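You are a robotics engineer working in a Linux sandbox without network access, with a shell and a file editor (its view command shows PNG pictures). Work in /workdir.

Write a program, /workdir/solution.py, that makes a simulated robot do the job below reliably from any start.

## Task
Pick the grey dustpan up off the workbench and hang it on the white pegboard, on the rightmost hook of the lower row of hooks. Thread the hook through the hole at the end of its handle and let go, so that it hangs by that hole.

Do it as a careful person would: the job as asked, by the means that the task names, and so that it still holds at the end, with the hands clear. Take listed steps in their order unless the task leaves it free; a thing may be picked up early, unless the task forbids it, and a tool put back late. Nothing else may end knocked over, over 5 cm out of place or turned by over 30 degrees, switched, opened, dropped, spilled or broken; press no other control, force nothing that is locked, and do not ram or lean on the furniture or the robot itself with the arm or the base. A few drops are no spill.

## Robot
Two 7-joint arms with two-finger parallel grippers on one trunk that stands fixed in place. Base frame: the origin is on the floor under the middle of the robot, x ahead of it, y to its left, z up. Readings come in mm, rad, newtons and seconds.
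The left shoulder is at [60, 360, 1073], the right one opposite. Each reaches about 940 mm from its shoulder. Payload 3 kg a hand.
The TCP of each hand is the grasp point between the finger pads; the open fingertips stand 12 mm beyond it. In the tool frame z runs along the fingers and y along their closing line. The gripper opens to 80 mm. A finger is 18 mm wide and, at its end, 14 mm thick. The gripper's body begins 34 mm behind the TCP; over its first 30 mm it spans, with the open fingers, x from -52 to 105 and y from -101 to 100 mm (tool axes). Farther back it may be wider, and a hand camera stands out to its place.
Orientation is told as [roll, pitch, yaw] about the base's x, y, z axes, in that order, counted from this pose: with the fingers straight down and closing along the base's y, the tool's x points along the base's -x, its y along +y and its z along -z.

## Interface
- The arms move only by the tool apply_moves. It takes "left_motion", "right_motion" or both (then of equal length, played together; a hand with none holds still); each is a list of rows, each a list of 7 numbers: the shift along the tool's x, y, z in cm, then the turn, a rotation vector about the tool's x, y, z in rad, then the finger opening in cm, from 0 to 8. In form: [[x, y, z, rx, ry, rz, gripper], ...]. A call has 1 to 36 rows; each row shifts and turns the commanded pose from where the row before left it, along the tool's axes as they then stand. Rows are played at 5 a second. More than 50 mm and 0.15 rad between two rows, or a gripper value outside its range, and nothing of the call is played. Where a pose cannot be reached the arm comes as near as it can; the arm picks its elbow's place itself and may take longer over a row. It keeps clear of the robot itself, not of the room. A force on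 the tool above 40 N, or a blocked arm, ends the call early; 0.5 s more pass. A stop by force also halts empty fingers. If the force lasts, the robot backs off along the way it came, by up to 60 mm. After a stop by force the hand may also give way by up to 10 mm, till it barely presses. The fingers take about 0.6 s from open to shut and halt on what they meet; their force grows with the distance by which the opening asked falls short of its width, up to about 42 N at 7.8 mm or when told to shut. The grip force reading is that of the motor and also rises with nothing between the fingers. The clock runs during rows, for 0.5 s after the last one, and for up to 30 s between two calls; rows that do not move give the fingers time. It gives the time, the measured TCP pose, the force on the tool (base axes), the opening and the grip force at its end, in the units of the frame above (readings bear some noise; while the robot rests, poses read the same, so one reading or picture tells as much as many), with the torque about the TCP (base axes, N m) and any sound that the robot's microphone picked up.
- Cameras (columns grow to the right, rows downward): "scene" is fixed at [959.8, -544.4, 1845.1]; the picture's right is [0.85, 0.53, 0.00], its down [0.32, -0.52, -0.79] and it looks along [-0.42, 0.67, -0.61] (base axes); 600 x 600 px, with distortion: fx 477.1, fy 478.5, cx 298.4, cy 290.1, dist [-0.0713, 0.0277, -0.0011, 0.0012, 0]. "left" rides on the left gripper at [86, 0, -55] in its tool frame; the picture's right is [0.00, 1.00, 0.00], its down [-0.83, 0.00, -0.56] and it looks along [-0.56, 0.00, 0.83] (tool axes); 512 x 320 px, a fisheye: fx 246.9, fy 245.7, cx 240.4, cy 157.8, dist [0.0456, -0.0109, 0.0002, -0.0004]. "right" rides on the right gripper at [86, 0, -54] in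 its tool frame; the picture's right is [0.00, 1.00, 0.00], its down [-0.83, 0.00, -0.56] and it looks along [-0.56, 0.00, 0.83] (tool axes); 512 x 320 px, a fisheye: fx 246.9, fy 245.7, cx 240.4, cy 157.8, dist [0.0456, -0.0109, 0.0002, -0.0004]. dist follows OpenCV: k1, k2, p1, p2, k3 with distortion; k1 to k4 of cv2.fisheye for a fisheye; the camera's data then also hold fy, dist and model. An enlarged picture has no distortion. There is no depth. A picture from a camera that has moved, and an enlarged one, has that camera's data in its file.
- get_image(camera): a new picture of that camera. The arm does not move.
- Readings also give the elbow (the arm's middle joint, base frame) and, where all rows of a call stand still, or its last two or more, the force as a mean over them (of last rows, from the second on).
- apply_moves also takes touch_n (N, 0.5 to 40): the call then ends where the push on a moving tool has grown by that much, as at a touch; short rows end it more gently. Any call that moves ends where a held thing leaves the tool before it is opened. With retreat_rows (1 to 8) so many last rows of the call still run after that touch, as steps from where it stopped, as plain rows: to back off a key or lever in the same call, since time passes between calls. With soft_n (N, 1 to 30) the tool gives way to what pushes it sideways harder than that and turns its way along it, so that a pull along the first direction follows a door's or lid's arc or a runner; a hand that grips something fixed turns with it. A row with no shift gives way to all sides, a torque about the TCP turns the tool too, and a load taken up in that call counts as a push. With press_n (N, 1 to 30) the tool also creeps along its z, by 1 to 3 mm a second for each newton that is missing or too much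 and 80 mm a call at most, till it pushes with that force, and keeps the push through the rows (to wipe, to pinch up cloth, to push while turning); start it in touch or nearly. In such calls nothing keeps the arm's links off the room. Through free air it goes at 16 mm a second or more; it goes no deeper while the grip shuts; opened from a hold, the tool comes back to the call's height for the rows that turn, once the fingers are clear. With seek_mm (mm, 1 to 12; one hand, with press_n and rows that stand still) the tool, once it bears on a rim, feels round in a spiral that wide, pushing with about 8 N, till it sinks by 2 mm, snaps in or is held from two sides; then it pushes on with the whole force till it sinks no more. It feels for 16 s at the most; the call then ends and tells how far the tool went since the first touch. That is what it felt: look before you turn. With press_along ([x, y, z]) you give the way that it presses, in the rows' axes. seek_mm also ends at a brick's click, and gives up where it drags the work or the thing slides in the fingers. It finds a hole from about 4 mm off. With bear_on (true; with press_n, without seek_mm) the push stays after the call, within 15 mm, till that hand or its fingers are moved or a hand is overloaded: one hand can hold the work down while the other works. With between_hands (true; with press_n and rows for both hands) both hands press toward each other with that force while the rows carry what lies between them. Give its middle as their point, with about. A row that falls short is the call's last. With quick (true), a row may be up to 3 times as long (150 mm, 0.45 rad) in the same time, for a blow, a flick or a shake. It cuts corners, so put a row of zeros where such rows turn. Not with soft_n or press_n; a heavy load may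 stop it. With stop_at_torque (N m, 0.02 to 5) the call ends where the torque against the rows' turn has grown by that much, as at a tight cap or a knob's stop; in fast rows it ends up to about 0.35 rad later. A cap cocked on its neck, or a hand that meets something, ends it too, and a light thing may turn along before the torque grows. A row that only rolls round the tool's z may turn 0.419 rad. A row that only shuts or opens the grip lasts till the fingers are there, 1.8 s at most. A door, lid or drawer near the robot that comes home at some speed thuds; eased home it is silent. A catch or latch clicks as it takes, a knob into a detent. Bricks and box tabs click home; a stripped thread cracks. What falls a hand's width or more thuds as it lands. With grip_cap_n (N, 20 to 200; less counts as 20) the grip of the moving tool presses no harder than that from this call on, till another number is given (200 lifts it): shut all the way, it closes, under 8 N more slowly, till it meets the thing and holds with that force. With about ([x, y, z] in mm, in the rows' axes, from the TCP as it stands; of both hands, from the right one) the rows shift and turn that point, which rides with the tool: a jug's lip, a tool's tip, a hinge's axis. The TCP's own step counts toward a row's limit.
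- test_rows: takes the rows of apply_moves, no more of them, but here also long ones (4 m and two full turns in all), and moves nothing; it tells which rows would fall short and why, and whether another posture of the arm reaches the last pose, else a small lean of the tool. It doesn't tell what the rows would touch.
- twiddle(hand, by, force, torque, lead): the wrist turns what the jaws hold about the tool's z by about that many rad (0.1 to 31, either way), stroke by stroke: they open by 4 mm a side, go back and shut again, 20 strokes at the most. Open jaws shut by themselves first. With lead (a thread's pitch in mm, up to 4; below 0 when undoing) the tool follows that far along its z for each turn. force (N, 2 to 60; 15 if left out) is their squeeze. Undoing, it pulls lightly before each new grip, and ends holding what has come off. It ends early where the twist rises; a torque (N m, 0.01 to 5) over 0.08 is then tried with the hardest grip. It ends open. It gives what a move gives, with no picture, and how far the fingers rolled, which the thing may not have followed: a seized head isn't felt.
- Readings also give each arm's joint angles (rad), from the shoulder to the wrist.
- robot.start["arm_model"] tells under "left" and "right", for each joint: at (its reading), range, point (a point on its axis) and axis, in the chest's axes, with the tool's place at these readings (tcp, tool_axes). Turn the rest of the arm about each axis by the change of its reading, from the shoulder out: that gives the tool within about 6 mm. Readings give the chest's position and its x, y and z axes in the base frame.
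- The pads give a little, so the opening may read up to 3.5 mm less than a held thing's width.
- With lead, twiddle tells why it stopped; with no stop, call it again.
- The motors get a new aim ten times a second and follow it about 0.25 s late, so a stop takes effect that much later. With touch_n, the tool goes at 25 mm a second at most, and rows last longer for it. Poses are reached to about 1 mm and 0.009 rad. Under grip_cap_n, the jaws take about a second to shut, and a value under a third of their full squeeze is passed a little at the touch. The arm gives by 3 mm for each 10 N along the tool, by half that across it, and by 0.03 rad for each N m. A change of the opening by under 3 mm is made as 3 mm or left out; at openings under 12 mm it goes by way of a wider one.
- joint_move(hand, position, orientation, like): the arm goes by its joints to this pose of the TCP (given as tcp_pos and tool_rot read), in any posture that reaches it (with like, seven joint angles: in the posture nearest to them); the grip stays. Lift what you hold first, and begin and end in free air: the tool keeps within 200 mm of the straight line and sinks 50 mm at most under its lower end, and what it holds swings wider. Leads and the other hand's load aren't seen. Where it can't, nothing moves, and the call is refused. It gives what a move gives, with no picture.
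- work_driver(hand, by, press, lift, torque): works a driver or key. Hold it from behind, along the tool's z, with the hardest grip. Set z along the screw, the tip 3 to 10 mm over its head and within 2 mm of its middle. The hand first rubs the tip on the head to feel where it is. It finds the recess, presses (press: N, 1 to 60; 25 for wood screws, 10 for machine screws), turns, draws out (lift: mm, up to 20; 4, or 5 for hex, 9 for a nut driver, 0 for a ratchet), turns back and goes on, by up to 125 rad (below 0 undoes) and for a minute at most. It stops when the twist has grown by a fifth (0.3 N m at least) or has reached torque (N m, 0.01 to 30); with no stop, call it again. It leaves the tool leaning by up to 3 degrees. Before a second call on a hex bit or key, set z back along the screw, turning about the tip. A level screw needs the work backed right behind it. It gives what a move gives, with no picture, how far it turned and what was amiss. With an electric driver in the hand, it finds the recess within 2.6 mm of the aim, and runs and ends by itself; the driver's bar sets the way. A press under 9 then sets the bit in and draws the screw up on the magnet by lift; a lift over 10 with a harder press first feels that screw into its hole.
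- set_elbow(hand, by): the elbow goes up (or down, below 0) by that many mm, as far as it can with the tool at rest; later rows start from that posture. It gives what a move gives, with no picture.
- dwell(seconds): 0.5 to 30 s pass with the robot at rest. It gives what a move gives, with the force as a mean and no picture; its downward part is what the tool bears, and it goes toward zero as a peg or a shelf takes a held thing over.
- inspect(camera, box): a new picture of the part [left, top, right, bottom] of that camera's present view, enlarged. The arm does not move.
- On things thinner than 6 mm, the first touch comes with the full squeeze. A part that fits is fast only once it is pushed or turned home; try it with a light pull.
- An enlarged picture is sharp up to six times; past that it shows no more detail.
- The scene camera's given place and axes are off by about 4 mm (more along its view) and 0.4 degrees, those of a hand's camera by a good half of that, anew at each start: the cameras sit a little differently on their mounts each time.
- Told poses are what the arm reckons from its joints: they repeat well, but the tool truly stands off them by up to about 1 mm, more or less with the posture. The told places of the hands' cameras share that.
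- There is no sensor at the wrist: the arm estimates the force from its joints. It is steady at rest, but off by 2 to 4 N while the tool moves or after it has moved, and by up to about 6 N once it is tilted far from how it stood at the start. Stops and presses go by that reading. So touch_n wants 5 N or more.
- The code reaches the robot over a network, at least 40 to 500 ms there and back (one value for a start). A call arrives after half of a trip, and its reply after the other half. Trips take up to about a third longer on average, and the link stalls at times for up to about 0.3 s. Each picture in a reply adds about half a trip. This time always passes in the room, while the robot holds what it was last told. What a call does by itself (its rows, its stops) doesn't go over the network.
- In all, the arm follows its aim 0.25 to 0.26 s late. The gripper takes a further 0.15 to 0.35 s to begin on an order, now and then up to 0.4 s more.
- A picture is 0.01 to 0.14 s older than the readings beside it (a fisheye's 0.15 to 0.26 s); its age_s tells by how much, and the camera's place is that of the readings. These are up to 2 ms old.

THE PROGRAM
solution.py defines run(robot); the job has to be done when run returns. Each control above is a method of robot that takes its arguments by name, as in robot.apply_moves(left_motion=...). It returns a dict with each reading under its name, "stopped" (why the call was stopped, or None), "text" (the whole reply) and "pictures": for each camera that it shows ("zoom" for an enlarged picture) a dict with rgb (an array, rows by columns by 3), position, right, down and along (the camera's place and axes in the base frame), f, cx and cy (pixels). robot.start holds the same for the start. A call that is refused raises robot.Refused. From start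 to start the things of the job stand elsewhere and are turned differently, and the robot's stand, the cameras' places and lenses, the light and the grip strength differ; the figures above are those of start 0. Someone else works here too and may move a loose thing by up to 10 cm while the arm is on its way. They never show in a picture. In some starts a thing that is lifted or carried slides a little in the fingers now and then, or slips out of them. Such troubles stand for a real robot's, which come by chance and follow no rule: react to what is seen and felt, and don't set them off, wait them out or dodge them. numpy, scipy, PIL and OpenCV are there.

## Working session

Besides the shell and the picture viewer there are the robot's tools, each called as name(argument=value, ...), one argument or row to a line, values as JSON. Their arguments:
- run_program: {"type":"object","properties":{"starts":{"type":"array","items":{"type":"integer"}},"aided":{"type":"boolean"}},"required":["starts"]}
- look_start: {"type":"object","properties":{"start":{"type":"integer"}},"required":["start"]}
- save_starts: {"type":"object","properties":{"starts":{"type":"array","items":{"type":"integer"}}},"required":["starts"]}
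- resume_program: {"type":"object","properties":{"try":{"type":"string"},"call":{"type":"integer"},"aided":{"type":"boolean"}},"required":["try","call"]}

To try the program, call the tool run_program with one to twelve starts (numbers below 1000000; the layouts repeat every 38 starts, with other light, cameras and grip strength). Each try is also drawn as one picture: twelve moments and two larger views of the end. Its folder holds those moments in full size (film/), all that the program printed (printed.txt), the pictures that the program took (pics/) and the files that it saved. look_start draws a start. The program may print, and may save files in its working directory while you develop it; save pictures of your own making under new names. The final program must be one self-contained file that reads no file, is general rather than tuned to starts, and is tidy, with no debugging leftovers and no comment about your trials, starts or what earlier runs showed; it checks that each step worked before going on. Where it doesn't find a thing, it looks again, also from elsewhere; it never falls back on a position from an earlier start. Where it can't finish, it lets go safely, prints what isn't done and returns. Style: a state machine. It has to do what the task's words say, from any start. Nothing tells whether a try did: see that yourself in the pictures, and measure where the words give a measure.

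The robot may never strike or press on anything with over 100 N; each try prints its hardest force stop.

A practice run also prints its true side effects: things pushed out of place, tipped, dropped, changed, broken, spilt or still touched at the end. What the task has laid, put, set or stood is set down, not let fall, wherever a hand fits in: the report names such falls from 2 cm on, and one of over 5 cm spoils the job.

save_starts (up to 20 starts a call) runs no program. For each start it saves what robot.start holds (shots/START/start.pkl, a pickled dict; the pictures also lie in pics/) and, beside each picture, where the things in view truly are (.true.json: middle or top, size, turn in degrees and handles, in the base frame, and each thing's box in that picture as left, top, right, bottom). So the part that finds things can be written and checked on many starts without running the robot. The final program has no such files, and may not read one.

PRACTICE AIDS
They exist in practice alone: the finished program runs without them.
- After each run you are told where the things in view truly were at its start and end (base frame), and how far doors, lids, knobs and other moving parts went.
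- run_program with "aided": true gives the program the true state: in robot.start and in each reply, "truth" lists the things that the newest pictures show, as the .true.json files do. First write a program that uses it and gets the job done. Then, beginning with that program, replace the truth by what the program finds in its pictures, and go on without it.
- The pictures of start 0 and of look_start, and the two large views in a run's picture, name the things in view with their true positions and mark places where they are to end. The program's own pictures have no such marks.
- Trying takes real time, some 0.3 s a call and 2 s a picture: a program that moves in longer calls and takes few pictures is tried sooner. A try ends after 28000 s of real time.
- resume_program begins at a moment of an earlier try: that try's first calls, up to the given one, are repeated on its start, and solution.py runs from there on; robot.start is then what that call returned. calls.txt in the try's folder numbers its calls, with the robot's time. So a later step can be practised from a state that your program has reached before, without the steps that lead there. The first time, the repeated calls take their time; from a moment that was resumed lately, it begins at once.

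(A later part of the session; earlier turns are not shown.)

```bash
cd /workdir && ls -la . src dev && wc -l src/*.py && cat src/10_geometry.py src/20_shapes.py
```

```text
.:
total 60
drwxr-xr-x  8 agent agent  4096 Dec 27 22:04 .
drwxr-xr-x 22 root  root   4096 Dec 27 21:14 ..
drwxr-xr-x  2 agent agent  4096 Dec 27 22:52 dev
drwxr-xr-x  2 agent agent  4096 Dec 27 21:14 pics
drwxr-xr-x 20 agent agent  4096 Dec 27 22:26 runs
drwxr-xr-x 40 agent agent  4096 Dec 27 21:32 shots
-rw-r--r--  1 agent agent 27867 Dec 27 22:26 solution.py
drwxr-xr-x  2 agent agent  4096 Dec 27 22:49 src
drwxr-xr-x  3 agent agent  4096 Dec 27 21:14 start0

dev:
total 3388
drwxr-xr-x 2 agent agent   4096 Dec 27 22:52 .
drwxr-xr-x 8 agent agent   4096 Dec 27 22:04 ..
-rw-r--r-- 1 agent agent 587394 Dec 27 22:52 a.jpg
-rw-r--r-- 1 agent agent   5628 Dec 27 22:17 aided.py
-rw-r--r-- 1 agent agent   3181 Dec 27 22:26 aided0.py
-rw-r--r-- 1 agent agent   2061 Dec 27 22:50 env.py
-rw-r--r-- 1 agent agent   5944 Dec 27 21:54 lib.py
-rw-r--r-- 1 agent agent    612 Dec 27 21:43 m.py
-rw-r--r-- 1 agent agent   1042 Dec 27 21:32 sheet.py
-rw-r--r-- 1 agent agent 876049 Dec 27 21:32 sheet0.jpg
-rw-r--r-- 1 agent agent 865289 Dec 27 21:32 sheet1.jpg
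-rw-r--r-- 1 agent agent 833804 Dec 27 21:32 sheet2.jpg
-rw-r--r-- 1 agent agent 175022 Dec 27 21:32 sheet3.jpg
-rw-r--r-- 1 agent agent    861 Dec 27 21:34 t1.py
-rw-r--r-- 1 agent agent   1363 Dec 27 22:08 t10.py
-rw-r--r-- 1 agent agent   1046 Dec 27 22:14 t11.py
-rw-r--r-- 1 agent agent    814 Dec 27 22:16 t12.py
-rw-r--r-- 1 agent agent   2375 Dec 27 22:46 t13.py
-rw-r--r-- 1 agent agent   1779 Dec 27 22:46 t14.py
-rw-r--r-- 1 agent agent   2175 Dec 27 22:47 t15.py
-rw-r--r-- 1 agent agent    573 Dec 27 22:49 t16.py
-rw-r--r-- 1 agent agent    544 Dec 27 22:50 t17.py
-rw-r--r-- 1 agent agent    667 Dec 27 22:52 t18.py
-rw-r--r-- 1 agent agent   1374 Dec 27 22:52 t19.py
-rw-r--r-- 1 agent agent    794 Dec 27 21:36 t2.py
-rw-r--r-- 1 agent agent    879 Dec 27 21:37 t3.py
-rw-r--r-- 1 agent agent   2418 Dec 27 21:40 t4.py
-rw-r--r-- 1 agent agent   1039 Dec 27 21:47 t5.py
-rw-r--r-- 1 agent agent   1095 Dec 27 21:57 t6.py
-rw-r--r-- 1 agent agent   1874 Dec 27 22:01 t7.py
-rw-r--r-- 1 agent agent   1968 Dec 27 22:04 t8.py
-rw-r--r-- 1 agent agent    959 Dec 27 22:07 t9.py
-rw-r--r-- 1 agent agent   1258 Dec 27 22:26 x.py

src:
total 64
drwxr-xr-x 2 agent agent  4096 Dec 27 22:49 .
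drwxr-xr-x 8 agent agent  4096 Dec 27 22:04 ..
-rw-r--r-- 1 agent agent  2581 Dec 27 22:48 10_geometry.py
-rw-r--r-- 1 agent agent  3079 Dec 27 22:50 20_shapes.py
-rw-r--r-- 1 agent agent  4689 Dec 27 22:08 30_arm.py
-rw-r--r-- 1 agent agent  5961 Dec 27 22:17 40_plan.py
-rw-r--r-- 1 agent agent  3846 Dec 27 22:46 50_camera.py
-rw-r--r-- 1 agent agent  6700 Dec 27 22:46 55_edges.py
-rw-r--r-- 1 agent agent 14537 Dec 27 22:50 60_find.py
-rw-r--r-- 1 agent agent  4083 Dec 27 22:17 70_rig.py
   90 src/10_geometry.py
   65 src/20_shapes.py
   92 src/30_arm.py
  118 src/40_plan.py
   82 src/50_camera.py
  130 src/55_edges.py
  277 src/60_find.py
   90 src/70_rig.py
  944 total
from functools import cached_property

import cv2
import numpy as np
from scipy import ndimage, optimize, spatial
from scipy.spatial.transform import Rotation

# Lengths are in mm and angles in rad. A pose is a 4 x 4 matrix.

X, Y, Z = np.eye(3)
DEG = np.pi / 180
HANDS = ("left", "right")


# ------------------------------------------------------------------ geometry

def unit(v):
    v = np.asarray(v, float)
    return v / np.maximum(np.linalg.norm(v, axis=-1, keepdims=True), 1e-12)


def pose(rot=None, pos=None):
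    m = np.eye(4)
    if rot is not None:
        m[:3, :3] = rot
    if pos is not None:
        m[:3, 3] = pos
    return m


def shift(x, y, z):
    return pose(pos=(x, y, z))


def turn(axis, angle):
    return pose(Rotation.from_rotvec(np.asarray(axis, float) * angle).as_matrix())


def inverse(m):
    return pose(m[:3, :3].T, -m[:3, :3].T @ m[:3, 3])


def apply(m, points):
    return np.asarray(points, float) @ m[:3, :3].T + m[:3, 3]


def rotvec(rot):
    return Rotation.from_matrix(rot).as_rotvec()


def orthonormal(rot):
    u, _, vt = np.linalg.svd(rot)
    return u @ vt


def gap(a, b):
    """The distance and the angle between two poses."""
    return np.linalg.norm(a[:3, 3] - b[:3, 3]), np.linalg.norm(rotvec(a[:3, :3].T @ b[:3, :3]))


def between(a, b, step, angle):
    """Poses along the straight way from a (left out) to b, at most so far apart."""
    dist, ang = gap(a, b)
    count = max(1, int(np.ceil(max(dist / step, ang / angle) - 1e-6)))
    part = np.arange(1, count + 1)[:, None] / count
    out = np.tile(np.eye(4), (count, 1, 1))
    out[:, :3, :3] = a[:3, :3] @ Rotation.from_rotvec(part * rotvec(a[:3, :3].T @ b[:3, :3])).as_matrix()
    out[:, :3, 3] = a[:3, 3] + part * (b[:3, 3] - a[:3, 3])
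    return out


def lattice(xs, ys, zs):
    return np.stack(np.meshgrid(xs, ys, zs, indexing="ij"), -1).reshape(-1, 3).astype(float)


def balls(points, radius):
    points = np.asarray(points, float).reshape(-1, 3)
    return np.c_[points, np.full(len(points), float(radius))]


def box_distance(points, boxes):
    """Signed distance from points to the nearest of the boxes (x0, x1, y0, y1, z0, z1)."""
    nearest = np.full(points.shape[:-1], np.inf, np.float32)
    points = points.astype(np.float32)
    for box in boxes:
        d = [np.maximum(box[2 * i] - points[..., i], points[..., i] - box[2 * i + 1]) for i in range(3)]
        outside = np.sqrt(sum(np.maximum(e, 0) ** 2 for e in d))
        nearest = np.minimum(nearest, outside + np.minimum(np.maximum(np.maximum(d[0], d[1]), d[2]), 0))
    return nearest


# ------------------------------------------------------------------ shapes of the things

BENCH_TOP = 880.0

# Dustpan frame: origin in the middle of the hole, x toward the handle's end, z along the hole,
# on the open side.
PAN_FLOOR = -52.0
PAN_BACK, PAN_LIP, PAN_HALF, PAN_RIM = -111.7, -326.6, 121.0, -2.0
PAN_RUBBER = -282.3
PAN_MIDDLE = np.array([160.0, 0, 0])
HANDLE_SLOPE = 0.093
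PAN_BALLS = np.vstack([
    balls(lattice(np.linspace(-140, -240, 4), np.linspace(-98, 98, 7), [-27]), 28),
    balls(lattice([-275, -315], np.linspace(-110, 110, 9), [-42]), 15),
    balls([(x, 0, x * HANDLE_SLOPE) for x in (3, -17, -37)], 12)])
PAN_BOXES = [(PAN_LIP, PAN_BACK, -PAN_HALF, PAN_HALF, PAN_FLOOR, PAN_RIM), (PAN_BACK, 16, -11, 11, -22, 10)]

# Board and hook frames: x to the right, y into the wall, z up. The hook's origin is the bend of its
# right prong.
WIRE = 2.4
PRONG_GAP = 22.0
TIP_LENGTH, TIP_RISE = 20.1, 65.5 * DEG
TIP = TIP_LENGTH * np.array([0, -np.cos(TIP_RISE), np.sin(TIP_RISE)])
ROOT = np.array([0, 79.0, -5.0])
HOOK_OUT = 84.0
SHELF_BOX = (-800, -104, -14, HOOK_OUT, -215, -175)

# Drill frame: origin on the bench under the spindle, y from the drill's front toward its column.
# The green foot and head come first, then the other solid parts, then the room that small parts take.
DRILL_BOXES = [(-100, 100, -103, 197, 0, 40), (-52, 52, -46, 194, 275, 410), (-96, 96, -92, 120, 40, 66),
               (-96, 96, 76, 98, 66, 96), (-26, 26, 120, 172, 40, 275), (-60, 60, -56, 282, 405, 468),
               (-54, 54, 180, 282, 275, 410), (-20, 20, -20, 20, 115, 275), (-20, 20, 130, 180, 468, 492),
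               (-40, -5, -64, -46, 300, 340), (52, 95, -10, 62, 315, 400), (65, 105, -62, 10, 375, 450),
               (70, 112, -122, -55, 435, 500)]
DRILL_SOLID = 7

# Base frame: the robot's own stand, and the space behind and beside it that it has no view of.
STAND_BOXES = [(-200, 200, -520, 520, 0, 745), (-200, 10, -110, 110, 745, 1550)]
UNSEEN_BOXES = [(-2000, -330, -2000, 2000, 0, 3000), (-2000, 2000, -2000, -760, 0, 3000)]


def grip_on_handle(along, lean, roll=0.0):
    """The tool in the dustpan frame: across the handle, camera over the hole, leaning to the pan."""
    return (shift(along, 0, along * HANDLE_SLOPE - 1) @ turn(X, roll) @ turn(Y, -lean)
            @ pose(np.diag([1.0, -1.0, -1.0])))


# The way of the hole round the bend: turn from the tip's direction in degrees, y and z from the bend.
ROUND_THE_BEND = np.array([(0, -4.4, 9.0), (8, -2.7, 6.3), (14, -1.7, 4.8), (22, -0.6, 3.6), (31, 1.3, 2.2),
                           (39, 3.2, 1.2), (47, 5.5, 0.5), (53, 10.0, 0.0), (54, 22.0, -0.4)])


def on_hook(place, swing, aside):
    """The dustpan in the hook frame: hole at place, swung down from the tip's direction and aside."""
    return (pose(pos=place) @ turn(X, 90 * DEG - TIP_RISE + swing) @ turn(Z, 90 * DEG + aside))


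def over_tip(height, aside):
    return on_hook(TIP + height * unit(TIP), 0, aside)


def threading(aside):
    return [on_hook((0, y, z), swing * DEG, aside) for swing, y, z in ROUND_THE_BEND]
```

```bash
cd /workdir && cat src/30_arm.py src/40_plan.py
```

```text
# ------------------------------------------------------------------ the arms

FINGERS_DOWN = np.diag([-1.0, 1.0, -1.0])

# Balls that cover each link, from the shoulder, with all joints at zero: (link, centre, radius).
LINK_BALLS = [
    (0, (0, 0, -180), 68), (0, (0, 0, -100), 68), (0, (0, -55, 0), 64), (1, (0, 55, 0), 64),
    (1, (0, 20, 85), 62), (1, (0, 0, 160), 60), (2, (0, 0, 235), 60), (2, (45, 35, 285), 60),
    (2, (82, 55, 316), 58), (3, (82, -50, 316), 58), (3, (45, -30, 360), 60), (3, (0, 0, 415), 60),
    (4, (0, 0, 480), 58), (4, (0, 45, 545), 46), (4, (0, 80, 610), 40), (4, (0, 72, 700), 60),
    (5, (0, 0, 700), 54), (5, (-45, 0, 690), 54), (5, (-88, 0, 672), 54), (5, (-88, 0, 730), 52),
    (6, (-88, 0, 780), 50)]
LINK_OF_BALL = np.array([b[0] for b in LINK_BALLS])

# The gripper's body and its camera, in the tool frame.
HAND_BALLS = np.vstack([
    balls(lattice([-10, 10], np.linspace(-91, 91, 13), [-44]), 12),
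    balls(lattice([0], np.linspace(-80, 80, 9), [-66, -88]), 25),
    balls(lattice([-38], [-7, 7], [-54, -70]), 16),
    balls([(0, -72, -112), (-35, 35, -122), (-50, 64, -118), (50, 0, -85)], 26),
    balls([(90, 0, -66)], 30)])


def finger_balls(opening):
    tips = lattice([-3, 3], [opening / 2 + 7], [-6, 5])
    roots = lattice([0], [opening / 2 + 15], [-24])
    one = np.vstack([balls(tips, 8), balls(roots, 14)])
    return np.vstack([one, one * (1, -1, 1, 1)])


class Arm:
    """Kinematics of one arm, for many postures at once."""

    def __init__(self, start, hand):
        model = start["arm_model"][hand]
        chest = pose(np.array(start["chest axes"]).T, start["chest position"])
        self.limits = np.array(model["range"])
        self.points = apply(chest, model["point"])
        self.axes = unit(model["axis"]) @ chest[:3, :3].T
        self.tool = chest @ pose(orthonormal(np.array(model["tool_axes"]).T), model["tcp"])
        links = self.links(-np.array([model["at"]]))[0]
        self.points = np.array([apply(m, p) for m, p in zip(links, self.points)])
        self.axes = np.einsum("jab,jb->ja", links[:, :3, :3], self.axes)
        self.tool = links[6] @ self.tool
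        self.shoulder = self.points[0]
        self.balls = np.array([(*(self.shoulder + centre), radius) for _, centre, radius in LINK_BALLS])

    def links(self, q):
        """How each link has moved from its place at zero, for each row of q."""
        cross = np.cross(np.eye(3), self.axes[:, None])
        moves = np.tile(np.eye(4), q.shape + (1, 1))
        q = q[..., None, None]
        moves[..., :3, :3] += np.sin(q) * cross + (1 - np.cos(q)) * (cross @ cross)
        moves[..., :3, 3] = self.points - np.einsum("njab,jb->nja", moves[..., :3, :3], self.points)
        for j in range(1, 7):
            moves[:, j] = moves[:, j - 1] @ moves[:, j]
        return moves

    def solve(self, q, targets, rounds=4):
        """The postures reached from q by least joint motion, and whether they meet the targets."""
        q = np.array(q, float)
        for left in range(rounds, -1, -1):
            links = self.links(q)
            tool = links[:, 6] @ self.tool
            error = np.c_[(targets[:, :3, 3] - tool[:, :3, 3]) / 300,
                          rotvec(targets[:, :3, :3] @ tool[:, :3, :3].transpose(0, 2, 1))]
            met = np.abs(error).max(1) < 3e-3
            if not left or met.all():
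                return q, met
            axes = np.einsum("njab,jb->nja", links[..., :3, :3], self.axes)
            points = np.einsum("njab,jb->nja", links[..., :3, :3], self.points) + links[..., :3, 3]
            jac = np.concatenate([np.cross(axes, tool[:, None, :3, 3] - points) / 300, axes], 2)
            gram = jac.transpose(0, 2, 1) @ jac + 1e-3 * np.eye(6)
            step = (jac @ np.linalg.solve(gram, error[..., None]))[..., 0]
            step *= np.minimum(1, 0.35 / np.maximum(np.abs(step).max(1, keepdims=True), 1e-9))
            q = np.clip(q + step, self.limits[:, 0], self.limits[:, 1])

    def slack(self, q):
        """How far the nearest joint is from its stop."""
        return np.minimum(q - self.limits[:, 0], self.limits[:, 1] - q).min(-1)

    def shape(self, q, in_tool):
        """The balls of the links, then those given in the tool frame, and the tool's poses."""
        links = self.links(np.atleast_2d(q))
        tool = links[:, 6] @ self.tool
        own = links[:, LINK_OF_BALL]
        centres = np.concatenate([
            np.einsum("nkab,kb->nka", own[..., :3, :3], self.balls[:, :3]) + own[..., :3, 3],
            in_tool[:, :3] @ tool[:, :3, :3].transpose(0, 2, 1) + tool[:, None, :3, 3]], 1)
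        return centres, np.r_[self.balls[:, 3], in_tool[:, 3]], tool


# ------------------------------------------------------------------ planning

WIDE_BERTH, LEAST_BERTH = 50.0, 18.0


class Space:
    """What one arm has to keep clear of, and its ways among these things."""

    def __init__(self, arm, obstacles, other, opening, load=None):
        self.arm = arm
        self.obstacles = [(inverse(frame), boxes) for frame, boxes in obstacles]
        self.other = other
        self.load = load
        self.in_tool = np.vstack([HAND_BALLS, finger_balls(opening)])
        self.load_from = len(LINK_BALLS) + len(self.in_tool)
        if load is not None:
            self.in_tool = np.vstack([self.in_tool, np.c_[apply(load, PAN_BALLS[:, :3]), PAN_BALLS[:, 3]]])
        self.rng = np.random.default_rng(0)

    def clearances(self, q):
        """The room left round the links, the hand and the load, for each row of q."""
        centres, radii, _ = self.arm.shape(q, self.in_tool)
        links = len(LINK_BALLS)
        room = np.full(centres.shape[:2], 200.0)
        moving = centres[:, 4:]
        for into, boxes in self.obstacles:
            room[:, 4:] = np.minimum(room[:, 4:], box_distance(apply(into, moving), boxes) - radii[4:])

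        def apart(a, b, b_radii):
            square = (a ** 2).sum(-1)[..., None] + (b ** 2).sum(-1)[..., None, :] - 2 * a @ np.swapaxes(b, -1, -2)
            return (np.sqrt(np.maximum(square, 0)) - b_radii).min(-1)

        room = np.minimum(room, apart(centres, self.other[:, :3], self.other[:, 3]) - radii - 15)
        upper = LINK_OF_BALL <= 3
        room[:, links:] = np.minimum(room[:, links:], apart(
            centres[:, links:], centres[:, :links][:, upper], radii[:links][upper]) - radii[links:] - 15)
        load = room[:, self.load_from:].min(1) if len(radii) > self.load_from else np.full(len(room), 200.0)
        return room[:, :links].min(1), room[:, links:self.load_from].min(1), load

    def clearance(self, q):
        return np.minimum.reduce(self.clearances(q))

    def postures(self, targets, seeds=10, near=None):
        """Postures that reach each target: the index of the target, and the posture."""
        index = np.repeat(np.arange(len(targets)), seeds)
        targets = np.asarray(targets)[index]
        away = targets[:, :3, 3] - self.arm.shoulder
        sense = self.arm.axes[0, 2]
        swivel = self.rng.uniform(-1.3, 1.3, len(index))
        q = np.tile([0, 0.2, 0, 1.5, 0, 1.5, 0], (len(index), 1))
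        q[:, 0] = sense * np.arctan2(away[:, 1], away[:, 0]) + swivel
        q[:, 2] = -swivel
        q[:, 1] += self.rng.uniform(-0.7, 0.5, len(index))
        q[:, 4] = self.rng.uniform(-1, 1, len(index))
        q[:, 6] = self.rng.uniform(*self.arm.limits[6], len(index))
        if near is not None:
            q[::seeds] = near
        q, met = self.arm.solve(q, targets, 30)
        return index[met], q[met]

    def trace(self, q, ways):
        """Follows straight ways (one for each row of q), as the arm does. Gives the last postures,
        and along each way the least joint slack and the least room round links, hand and load."""
        slack = self.arm.slack(q)
        room = np.array(self.clearances(q))
        for targets in np.swapaxes(ways, 0, 1):
            q, met = self.arm.solve(q, targets, 6)
            slack = np.where(met, np.minimum(slack, self.arm.slack(q)), -1)
            room = np.minimum(room, self.clearances(q))
        return q, slack, room


    def route(self, start, goal):
        """Postures from start to goal whose straight joins keep clear of everything, or None."""
        ends = self.clearance(np.array([start, goal]))
        parts = (np.arange(6) + 0.5)[:, None] / 6

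        def cost(vias):
            paths = np.concatenate([np.tile(start, (len(vias), 1, 1)), vias, np.tile(goal, (len(vias), 1, 1))], 1)
            steps = np.diff(paths, axis=1)
            lengths = np.linalg.norm(steps, axis=2)
            q = (paths[:, :-1, None] + parts * steps[:, :, None]).reshape(-1, 7)
            short = np.maximum(WIDE_BERTH - self.clearance(q), 0) / 15
            trouble = (short ** 2 + self.tipping(q)).reshape(len(vias), -1, len(parts)).mean(2)
            return (lengths ** 2).sum(1) * 4 / max(np.linalg.norm(goal - start), 0.5) + (trouble * (lengths + 0.2)).sum(1)

        def clear(path):
            q = np.vstack([np.linspace(a, b, 2 + int(np.abs(b - a).max() / 0.02)) for a, b in zip(path, path[1:])])
            needed = np.minimum.reduce([np.full(len(q), LEAST_BERTH),
                                        ends[0] - 3 + 40 * np.abs(q - start).max(1),
                                        ends[1] - 3 + 40 * np.abs(q - goal).max(1)])
            return (self.clearance(q) > needed).all()

        straight = np.linspace(start, goal, 25)
        if (self.clearance(straight).min() > min(WIDE_BERTH, ends.min() - 3)
                and not self.tipping(straight).any() and clear([start, goal])):
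            return np.array([start, goal])
        best = np.linspace(start, goal, 5)[1:-1]
        reach = np.clip(np.linalg.norm(goal - start) / 4, 0.15, 0.6)
        for attempt in range(18):
            spread = reach * (1, 0.5, 0.25)[attempt % 3]
            noise = self.rng.normal(size=(24, 1, 7)) * [[0.7], [1], [0.7]] + 0.5 * self.rng.normal(size=(24, 3, 7))
            tried = np.clip(best + spread * noise * self.rng.uniform(0, 1, (24, 1, 7)),
                            self.arm.limits[:, 0] + 0.08, self.arm.limits[:, 1] - 0.08)
            tried[0] = best
            best = tried[cost(tried).argmin()]
            path = np.vstack([start, best, goal])
            if attempt >= 5 and attempt % 3 == 2 and clear(path):
                return path
        return None

    def tipping(self, q):
        """A cost for holding the load far off level."""
        if self.load is None:
            return np.zeros(len(q))
        up = (self.arm.links(q)[:, 6] @ self.arm.tool @ self.load)[:, 2, 2]
        return np.maximum(0.7 - up, 0) * 5
```

```bash
cd /workdir && cat src/50_camera.py src/55_edges.py
```

```text
# ------------------------------------------------------------------ pictures

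HAND_EYE = pose(orthonormal(np.array([[0, 1, 0], [-0.83, 0, -0.56], [-0.56, 0, 0.83]]).T), (86, 0, -55))


class View:
    """One picture with its camera. The camera's x is the picture's right and its z the line of sight."""

    def __init__(self, picture, cover=np.zeros((0, 4))):
        self.cover = cover
        self.rgb = np.asarray(picture["rgb"], np.float32)
        self.size = np.array(self.rgb.shape[1::-1])
        axes = np.array([picture["right"], picture["down"], picture["along"]], float)
        self.pose = pose(orthonormal(axes.T), picture["position"])
        self.focal = np.array([picture["f"], picture.get("fy") or picture["f"]])
        self.centre = np.array([picture["cx"], picture["cy"]])
        self.fisheye = picture.get("model") == "fisheye"
        self.dist = np.zeros(5) if picture.get("dist") is None else np.array(picture["dist"], float)

    @property
    def place(self):
        return self.pose[:3, 3]

    @cached_property
    def slopes(self):
        return slopes(self.rgb, 1.3)

    def hides(self, points):
        """Whether a part of the robot stands between the camera and each of the points."""
        sight = np.asarray(points, float) - self.place
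        length = np.linalg.norm(sight, axis=-1, keepdims=True)
        centres = self.cover[:, :3] - self.place
        along = sight / length @ centres.T
        return ((along > 0) & (along < length)
                & ((centres ** 2).sum(1) - along ** 2 < self.cover[:, 3] ** 2)).any(-1)

    def project(self, points):
        local = (np.asarray(points, float) - self.place) @ self.pose[:3, :3]
        across, depth = local[..., :2], local[..., 2:]
        if self.fisheye:
            radius = np.linalg.norm(across, axis=-1, keepdims=True) + 1e-9
            angle = np.minimum(np.arctan2(radius, depth), 1.7)
            flat = across / radius * angle * np.polyval([*self.dist[3::-1], 1], angle ** 2)
        else:
            flat = np.where(depth > 1, across / np.maximum(depth, 1), 30.0)
            if self.dist.any():
                k1, k2, p1, p2, k3 = self.dist
                x, y = flat[..., :1], flat[..., 1:]
                square = np.minimum(x * x + y * y, 2)
                flat = (flat * np.polyval([k3, k2, k1, 1], square) + 2 * flat * (p1 * y + p2 * x)
                        + square * (p2, p1))
        return flat * self.focal + self.centre

    def rays(self, pixels):
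        pixels = np.asarray(pixels, float).reshape(-1, 1, 2)
        matrix = np.array([[self.focal[0], 0, self.centre[0]], [0, self.focal[1], self.centre[1]], [0, 0, 1]])
        undistort = cv2.fisheye.undistortPoints if self.fisheye else cv2.undistortPoints
        flat = undistort(pixels, matrix, self.dist).reshape(-1, 2)
        return unit(np.c_[flat, np.ones(len(flat))] @ self.pose[:3, :3].T)

    def inside(self, pixels, margin=1):
        return ((pixels >= margin) & (pixels <= self.size - 1 - margin)).all(-1)

    def shows(self, points, margin=1):
        return self.inside(self.project(points), margin)


def sample(image, pixels):
    """The image's values at pixels, in an array of their shape."""
    flat = pixels.reshape(-1, 2).astype(np.float32)
    padded = np.resize(flat, (len(flat) // 1024 + 1, 1024, 2))
    values = cv2.remap(image, padded, None, cv2.INTER_LINEAR, borderMode=cv2.BORDER_REPLICATE)
    return values.reshape(-1, *image.shape[2:])[:len(flat)].reshape(pixels.shape[:-1] + image.shape[2:])


def looking_at(target, place, up):
    """The tool's pose that has its camera at place, facing target, with the camera's side toward up."""
    along = unit(np.asarray(target, float) - place)
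    right = unit(np.cross(along, up))
    return pose(np.array([right, np.cross(along, right), along]).T, place) @ inverse(HAND_EYE)


# ------------------------------------------------------------------ fitting outlines to pictures

def edge(corners, step, facing=(0, 0, 0), radii=0.0):
    """Short pieces along a line: both ends' place and radii, and the side it can be seen from."""
    corners = np.asarray(corners, float)
    knots = np.c_[corners, np.broadcast_to(radii, corners.shape)]
    pieces = []
    for a, b in zip(knots, knots[1:]):
        ends = np.linspace(a, b, 1 + max(1, round(np.linalg.norm(b - a) / step)))
        pieces.append(np.c_[ends[:-1], ends[1:], np.tile(facing, (len(ends) - 1, 1))])
    return np.vstack(pieces)


def tube(corners, radii, step):
    """Both sides of a round bar."""
    return np.vstack([edge(corners, step, radii=side * np.asarray(radii)) for side in (1, -1)])


def seen_from(outline, place):
    """Both ends of each piece as a camera at place sees them, and whether the piece faces it."""
    ends = outline[:, :12].reshape(-1, 2, 6)
    centres, radii = ends[..., :3], ends[..., 3:]
    sight = centres[:, 0] - place
    stretched = radii * unit(np.cross(centres[:, 1] - centres[:, 0], sight))[:, None]
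    return centres + np.abs(radii) * unit(stretched), (outline[:, 12:] * sight).sum(1) <= 0


def drawn(outline, view, frame):
    """The pieces' middles and normals in the picture, and which of them are in view."""
    ends, facing = seen_from(outline, apply(inverse(frame), view.place))
    pixels = view.project(apply(frame, ends))
    middles, along = pixels.mean(1), pixels[:, 1] - pixels[:, 0]
    shown = facing & view.inside(middles, 4) & ~view.hides(apply(frame, ends[:, 0]))
    return middles, unit(along)[:, ::-1] * (1, -1), shown


def slopes(rgb, blur):
    """The doubled direction of the edge at each pixel, scaled by its strength, and that strength."""
    smooth = cv2.GaussianBlur(np.log(rgb + 8), (0, 0), blur)
    dx, dy = (cv2.Sobel(smooth, -1, *order, scale=blur / 8) for order in ((1, 0), (0, 1)))
    return np.dstack([(dx * dx - dy * dy).mean(2), (2 * dx * dy).mean(2), (dx * dx + dy * dy).mean(2)])


FAINT_EDGE = 0.012


def edge_field(rgb, blur, tolerance):
    """Like the directions of slopes, but all clear edges count alike, and so do near misses."""
    field = slopes(rgb, blur)
    return cv2.GaussianBlur(field[..., :2] / (field[..., 2:] + FAINT_EDGE ** 2), (0, 0), tolerance)


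def doubled(normals):
    return np.stack([normals[..., 0] ** 2 - normals[..., 1] ** 2, 2 * normals[..., 0] * normals[..., 1]], -1)


def nearest_edges(view, middles, normals, reach):
    """For each piece, the offset of the likeliest edge that runs like it, and how clear that is (0 to 1)."""
    offsets = np.arange(-np.ceil(2 * reach + 1), np.ceil(2 * reach + 1) + 0.1, 0.5)
    field = sample(view.slopes, middles[:, None] + offsets[:, None] * normals[:, None])
    along = (field[..., :2] * doubled(normals)[:, None]).sum(-1)
    strength = np.sqrt(np.maximum(along, 0))
    clear = np.maximum(along / (field[..., 2] + FAINT_EDGE ** 2), 0) ** 2
    before, here, after = strength[:, :-2], strength[:, 1:-1], strength[:, 2:]
    worth = ((here >= before) & (here > after)) * clear[:, 1:-1] * np.exp(-0.5 * (offsets[1:-1] / reach) ** 2)
    best = np.arange(len(middles)), (worth * here ** 0.3).argmax(1)
    fine = 0.25 * (after - before)[best] / np.maximum((2 * here - before - after)[best], 1e-9)
    return offsets[1:-1][best[1]] + np.clip(fine, -0.25, 0.25), worth[best]


def fit_outline(outline, views, frames, spread, reaches, start=None):
    """Finds the parameters for which frames(parameters), one for each view, lay the outline on the
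    pictures' edges. spread is how far each may lie from zero, reaches how far to look for edges, in mm,
    round by round. Gives the parameters and, for each view, the share of the outline that is met."""
    spread = np.asarray(spread, float)
    values = np.zeros(len(spread)) if start is None else np.array(start, float)
    for reach in reaches:
        now = frames(values)
        nudged = [frames(values + 0.01 * change) for change in np.diag(spread)]
        rows, wanted, weights, shares = [], [], [], []
        for i, view in enumerate(views):
            middles, normals, shown = drawn(outline, view, now[i])
            if shown.sum() < 5:
                shares.append(0.0)
                continue
            part, middles, normals = outline[shown], middles[shown], normals[shown]
            per_mm = view.focal[0] / np.median(np.linalg.norm(apply(now[i], part[:, :3]) - view.place, axis=1))
            pixels = max(reach * per_mm, 1.2)
            offsets, worth = nearest_edges(view, middles, normals, pixels)
            ends = seen_from(part, apply(inverse(now[i]), view.place))[0]
            moved = np.array([view.project(apply(other[i], ends)).mean(1) for other in nudged]) - middles
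            rows.append((moved * normals).sum(-1).T * 100 / pixels)
            wanted.append(offsets / pixels)
            weights.append(worth)
            shares.append(worth.mean())
        if not rows:
            break
        rows, wanted, weights = np.vstack(rows), np.concatenate(wanted), np.concatenate(weights)
        step = np.zeros(len(spread))
        for scale in (2, 1, 0.5):
            heavy = rows.T * weights / (1 + ((wanted - rows @ step) / scale) ** 2)
            step = np.linalg.solve(heavy @ rows + np.eye(len(spread)), heavy @ wanted - values / spread)
        values = values + step * spread
    return values, np.array(shares)


def best_shift(outline, view, frame, reach, depths=(0,)):
    """The shift of frame, up to reach across the line of sight and by one of depths along it, that
    lays the outline best on the picture's edges."""
    middle = apply(frame, outline[:, :3].mean(0))
    per_mm = view.focal[0] / np.linalg.norm(middle - view.place)
    pitch = max(0.8, 1.5 / per_mm)
    field = edge_field(view.rgb, 1.5, 0.7 * pitch * per_mm)
    steps = np.arange(-reach, reach + pitch, pitch)
    across = lattice(steps, steps, [0]) @ view.pose[:3, :3].T
    best = (-np.inf, np.zeros(3))
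    for depth in depths:
        deeper = depth * unit(middle - view.place)
        middles, normals, shown = drawn(outline, view, pose(pos=deeper) @ frame)
        slides = view.project(middle + deeper + across) - view.project(middle + deeper)
        scores = (sample(field, slides[:, None] + middles[shown]) * doubled(normals[shown])).sum((1, 2))
        best = max(best, (scores.max(), deeper + across[scores.argmax()]), key=lambda found: found[0])
    return best[1]


def nudge(values):
    """A small motion: a shift and, if given, a rotation vector."""
    return pose(Rotation.from_rotvec(values[3:6]).as_matrix() if len(values) > 3 else None, values[:3])
```

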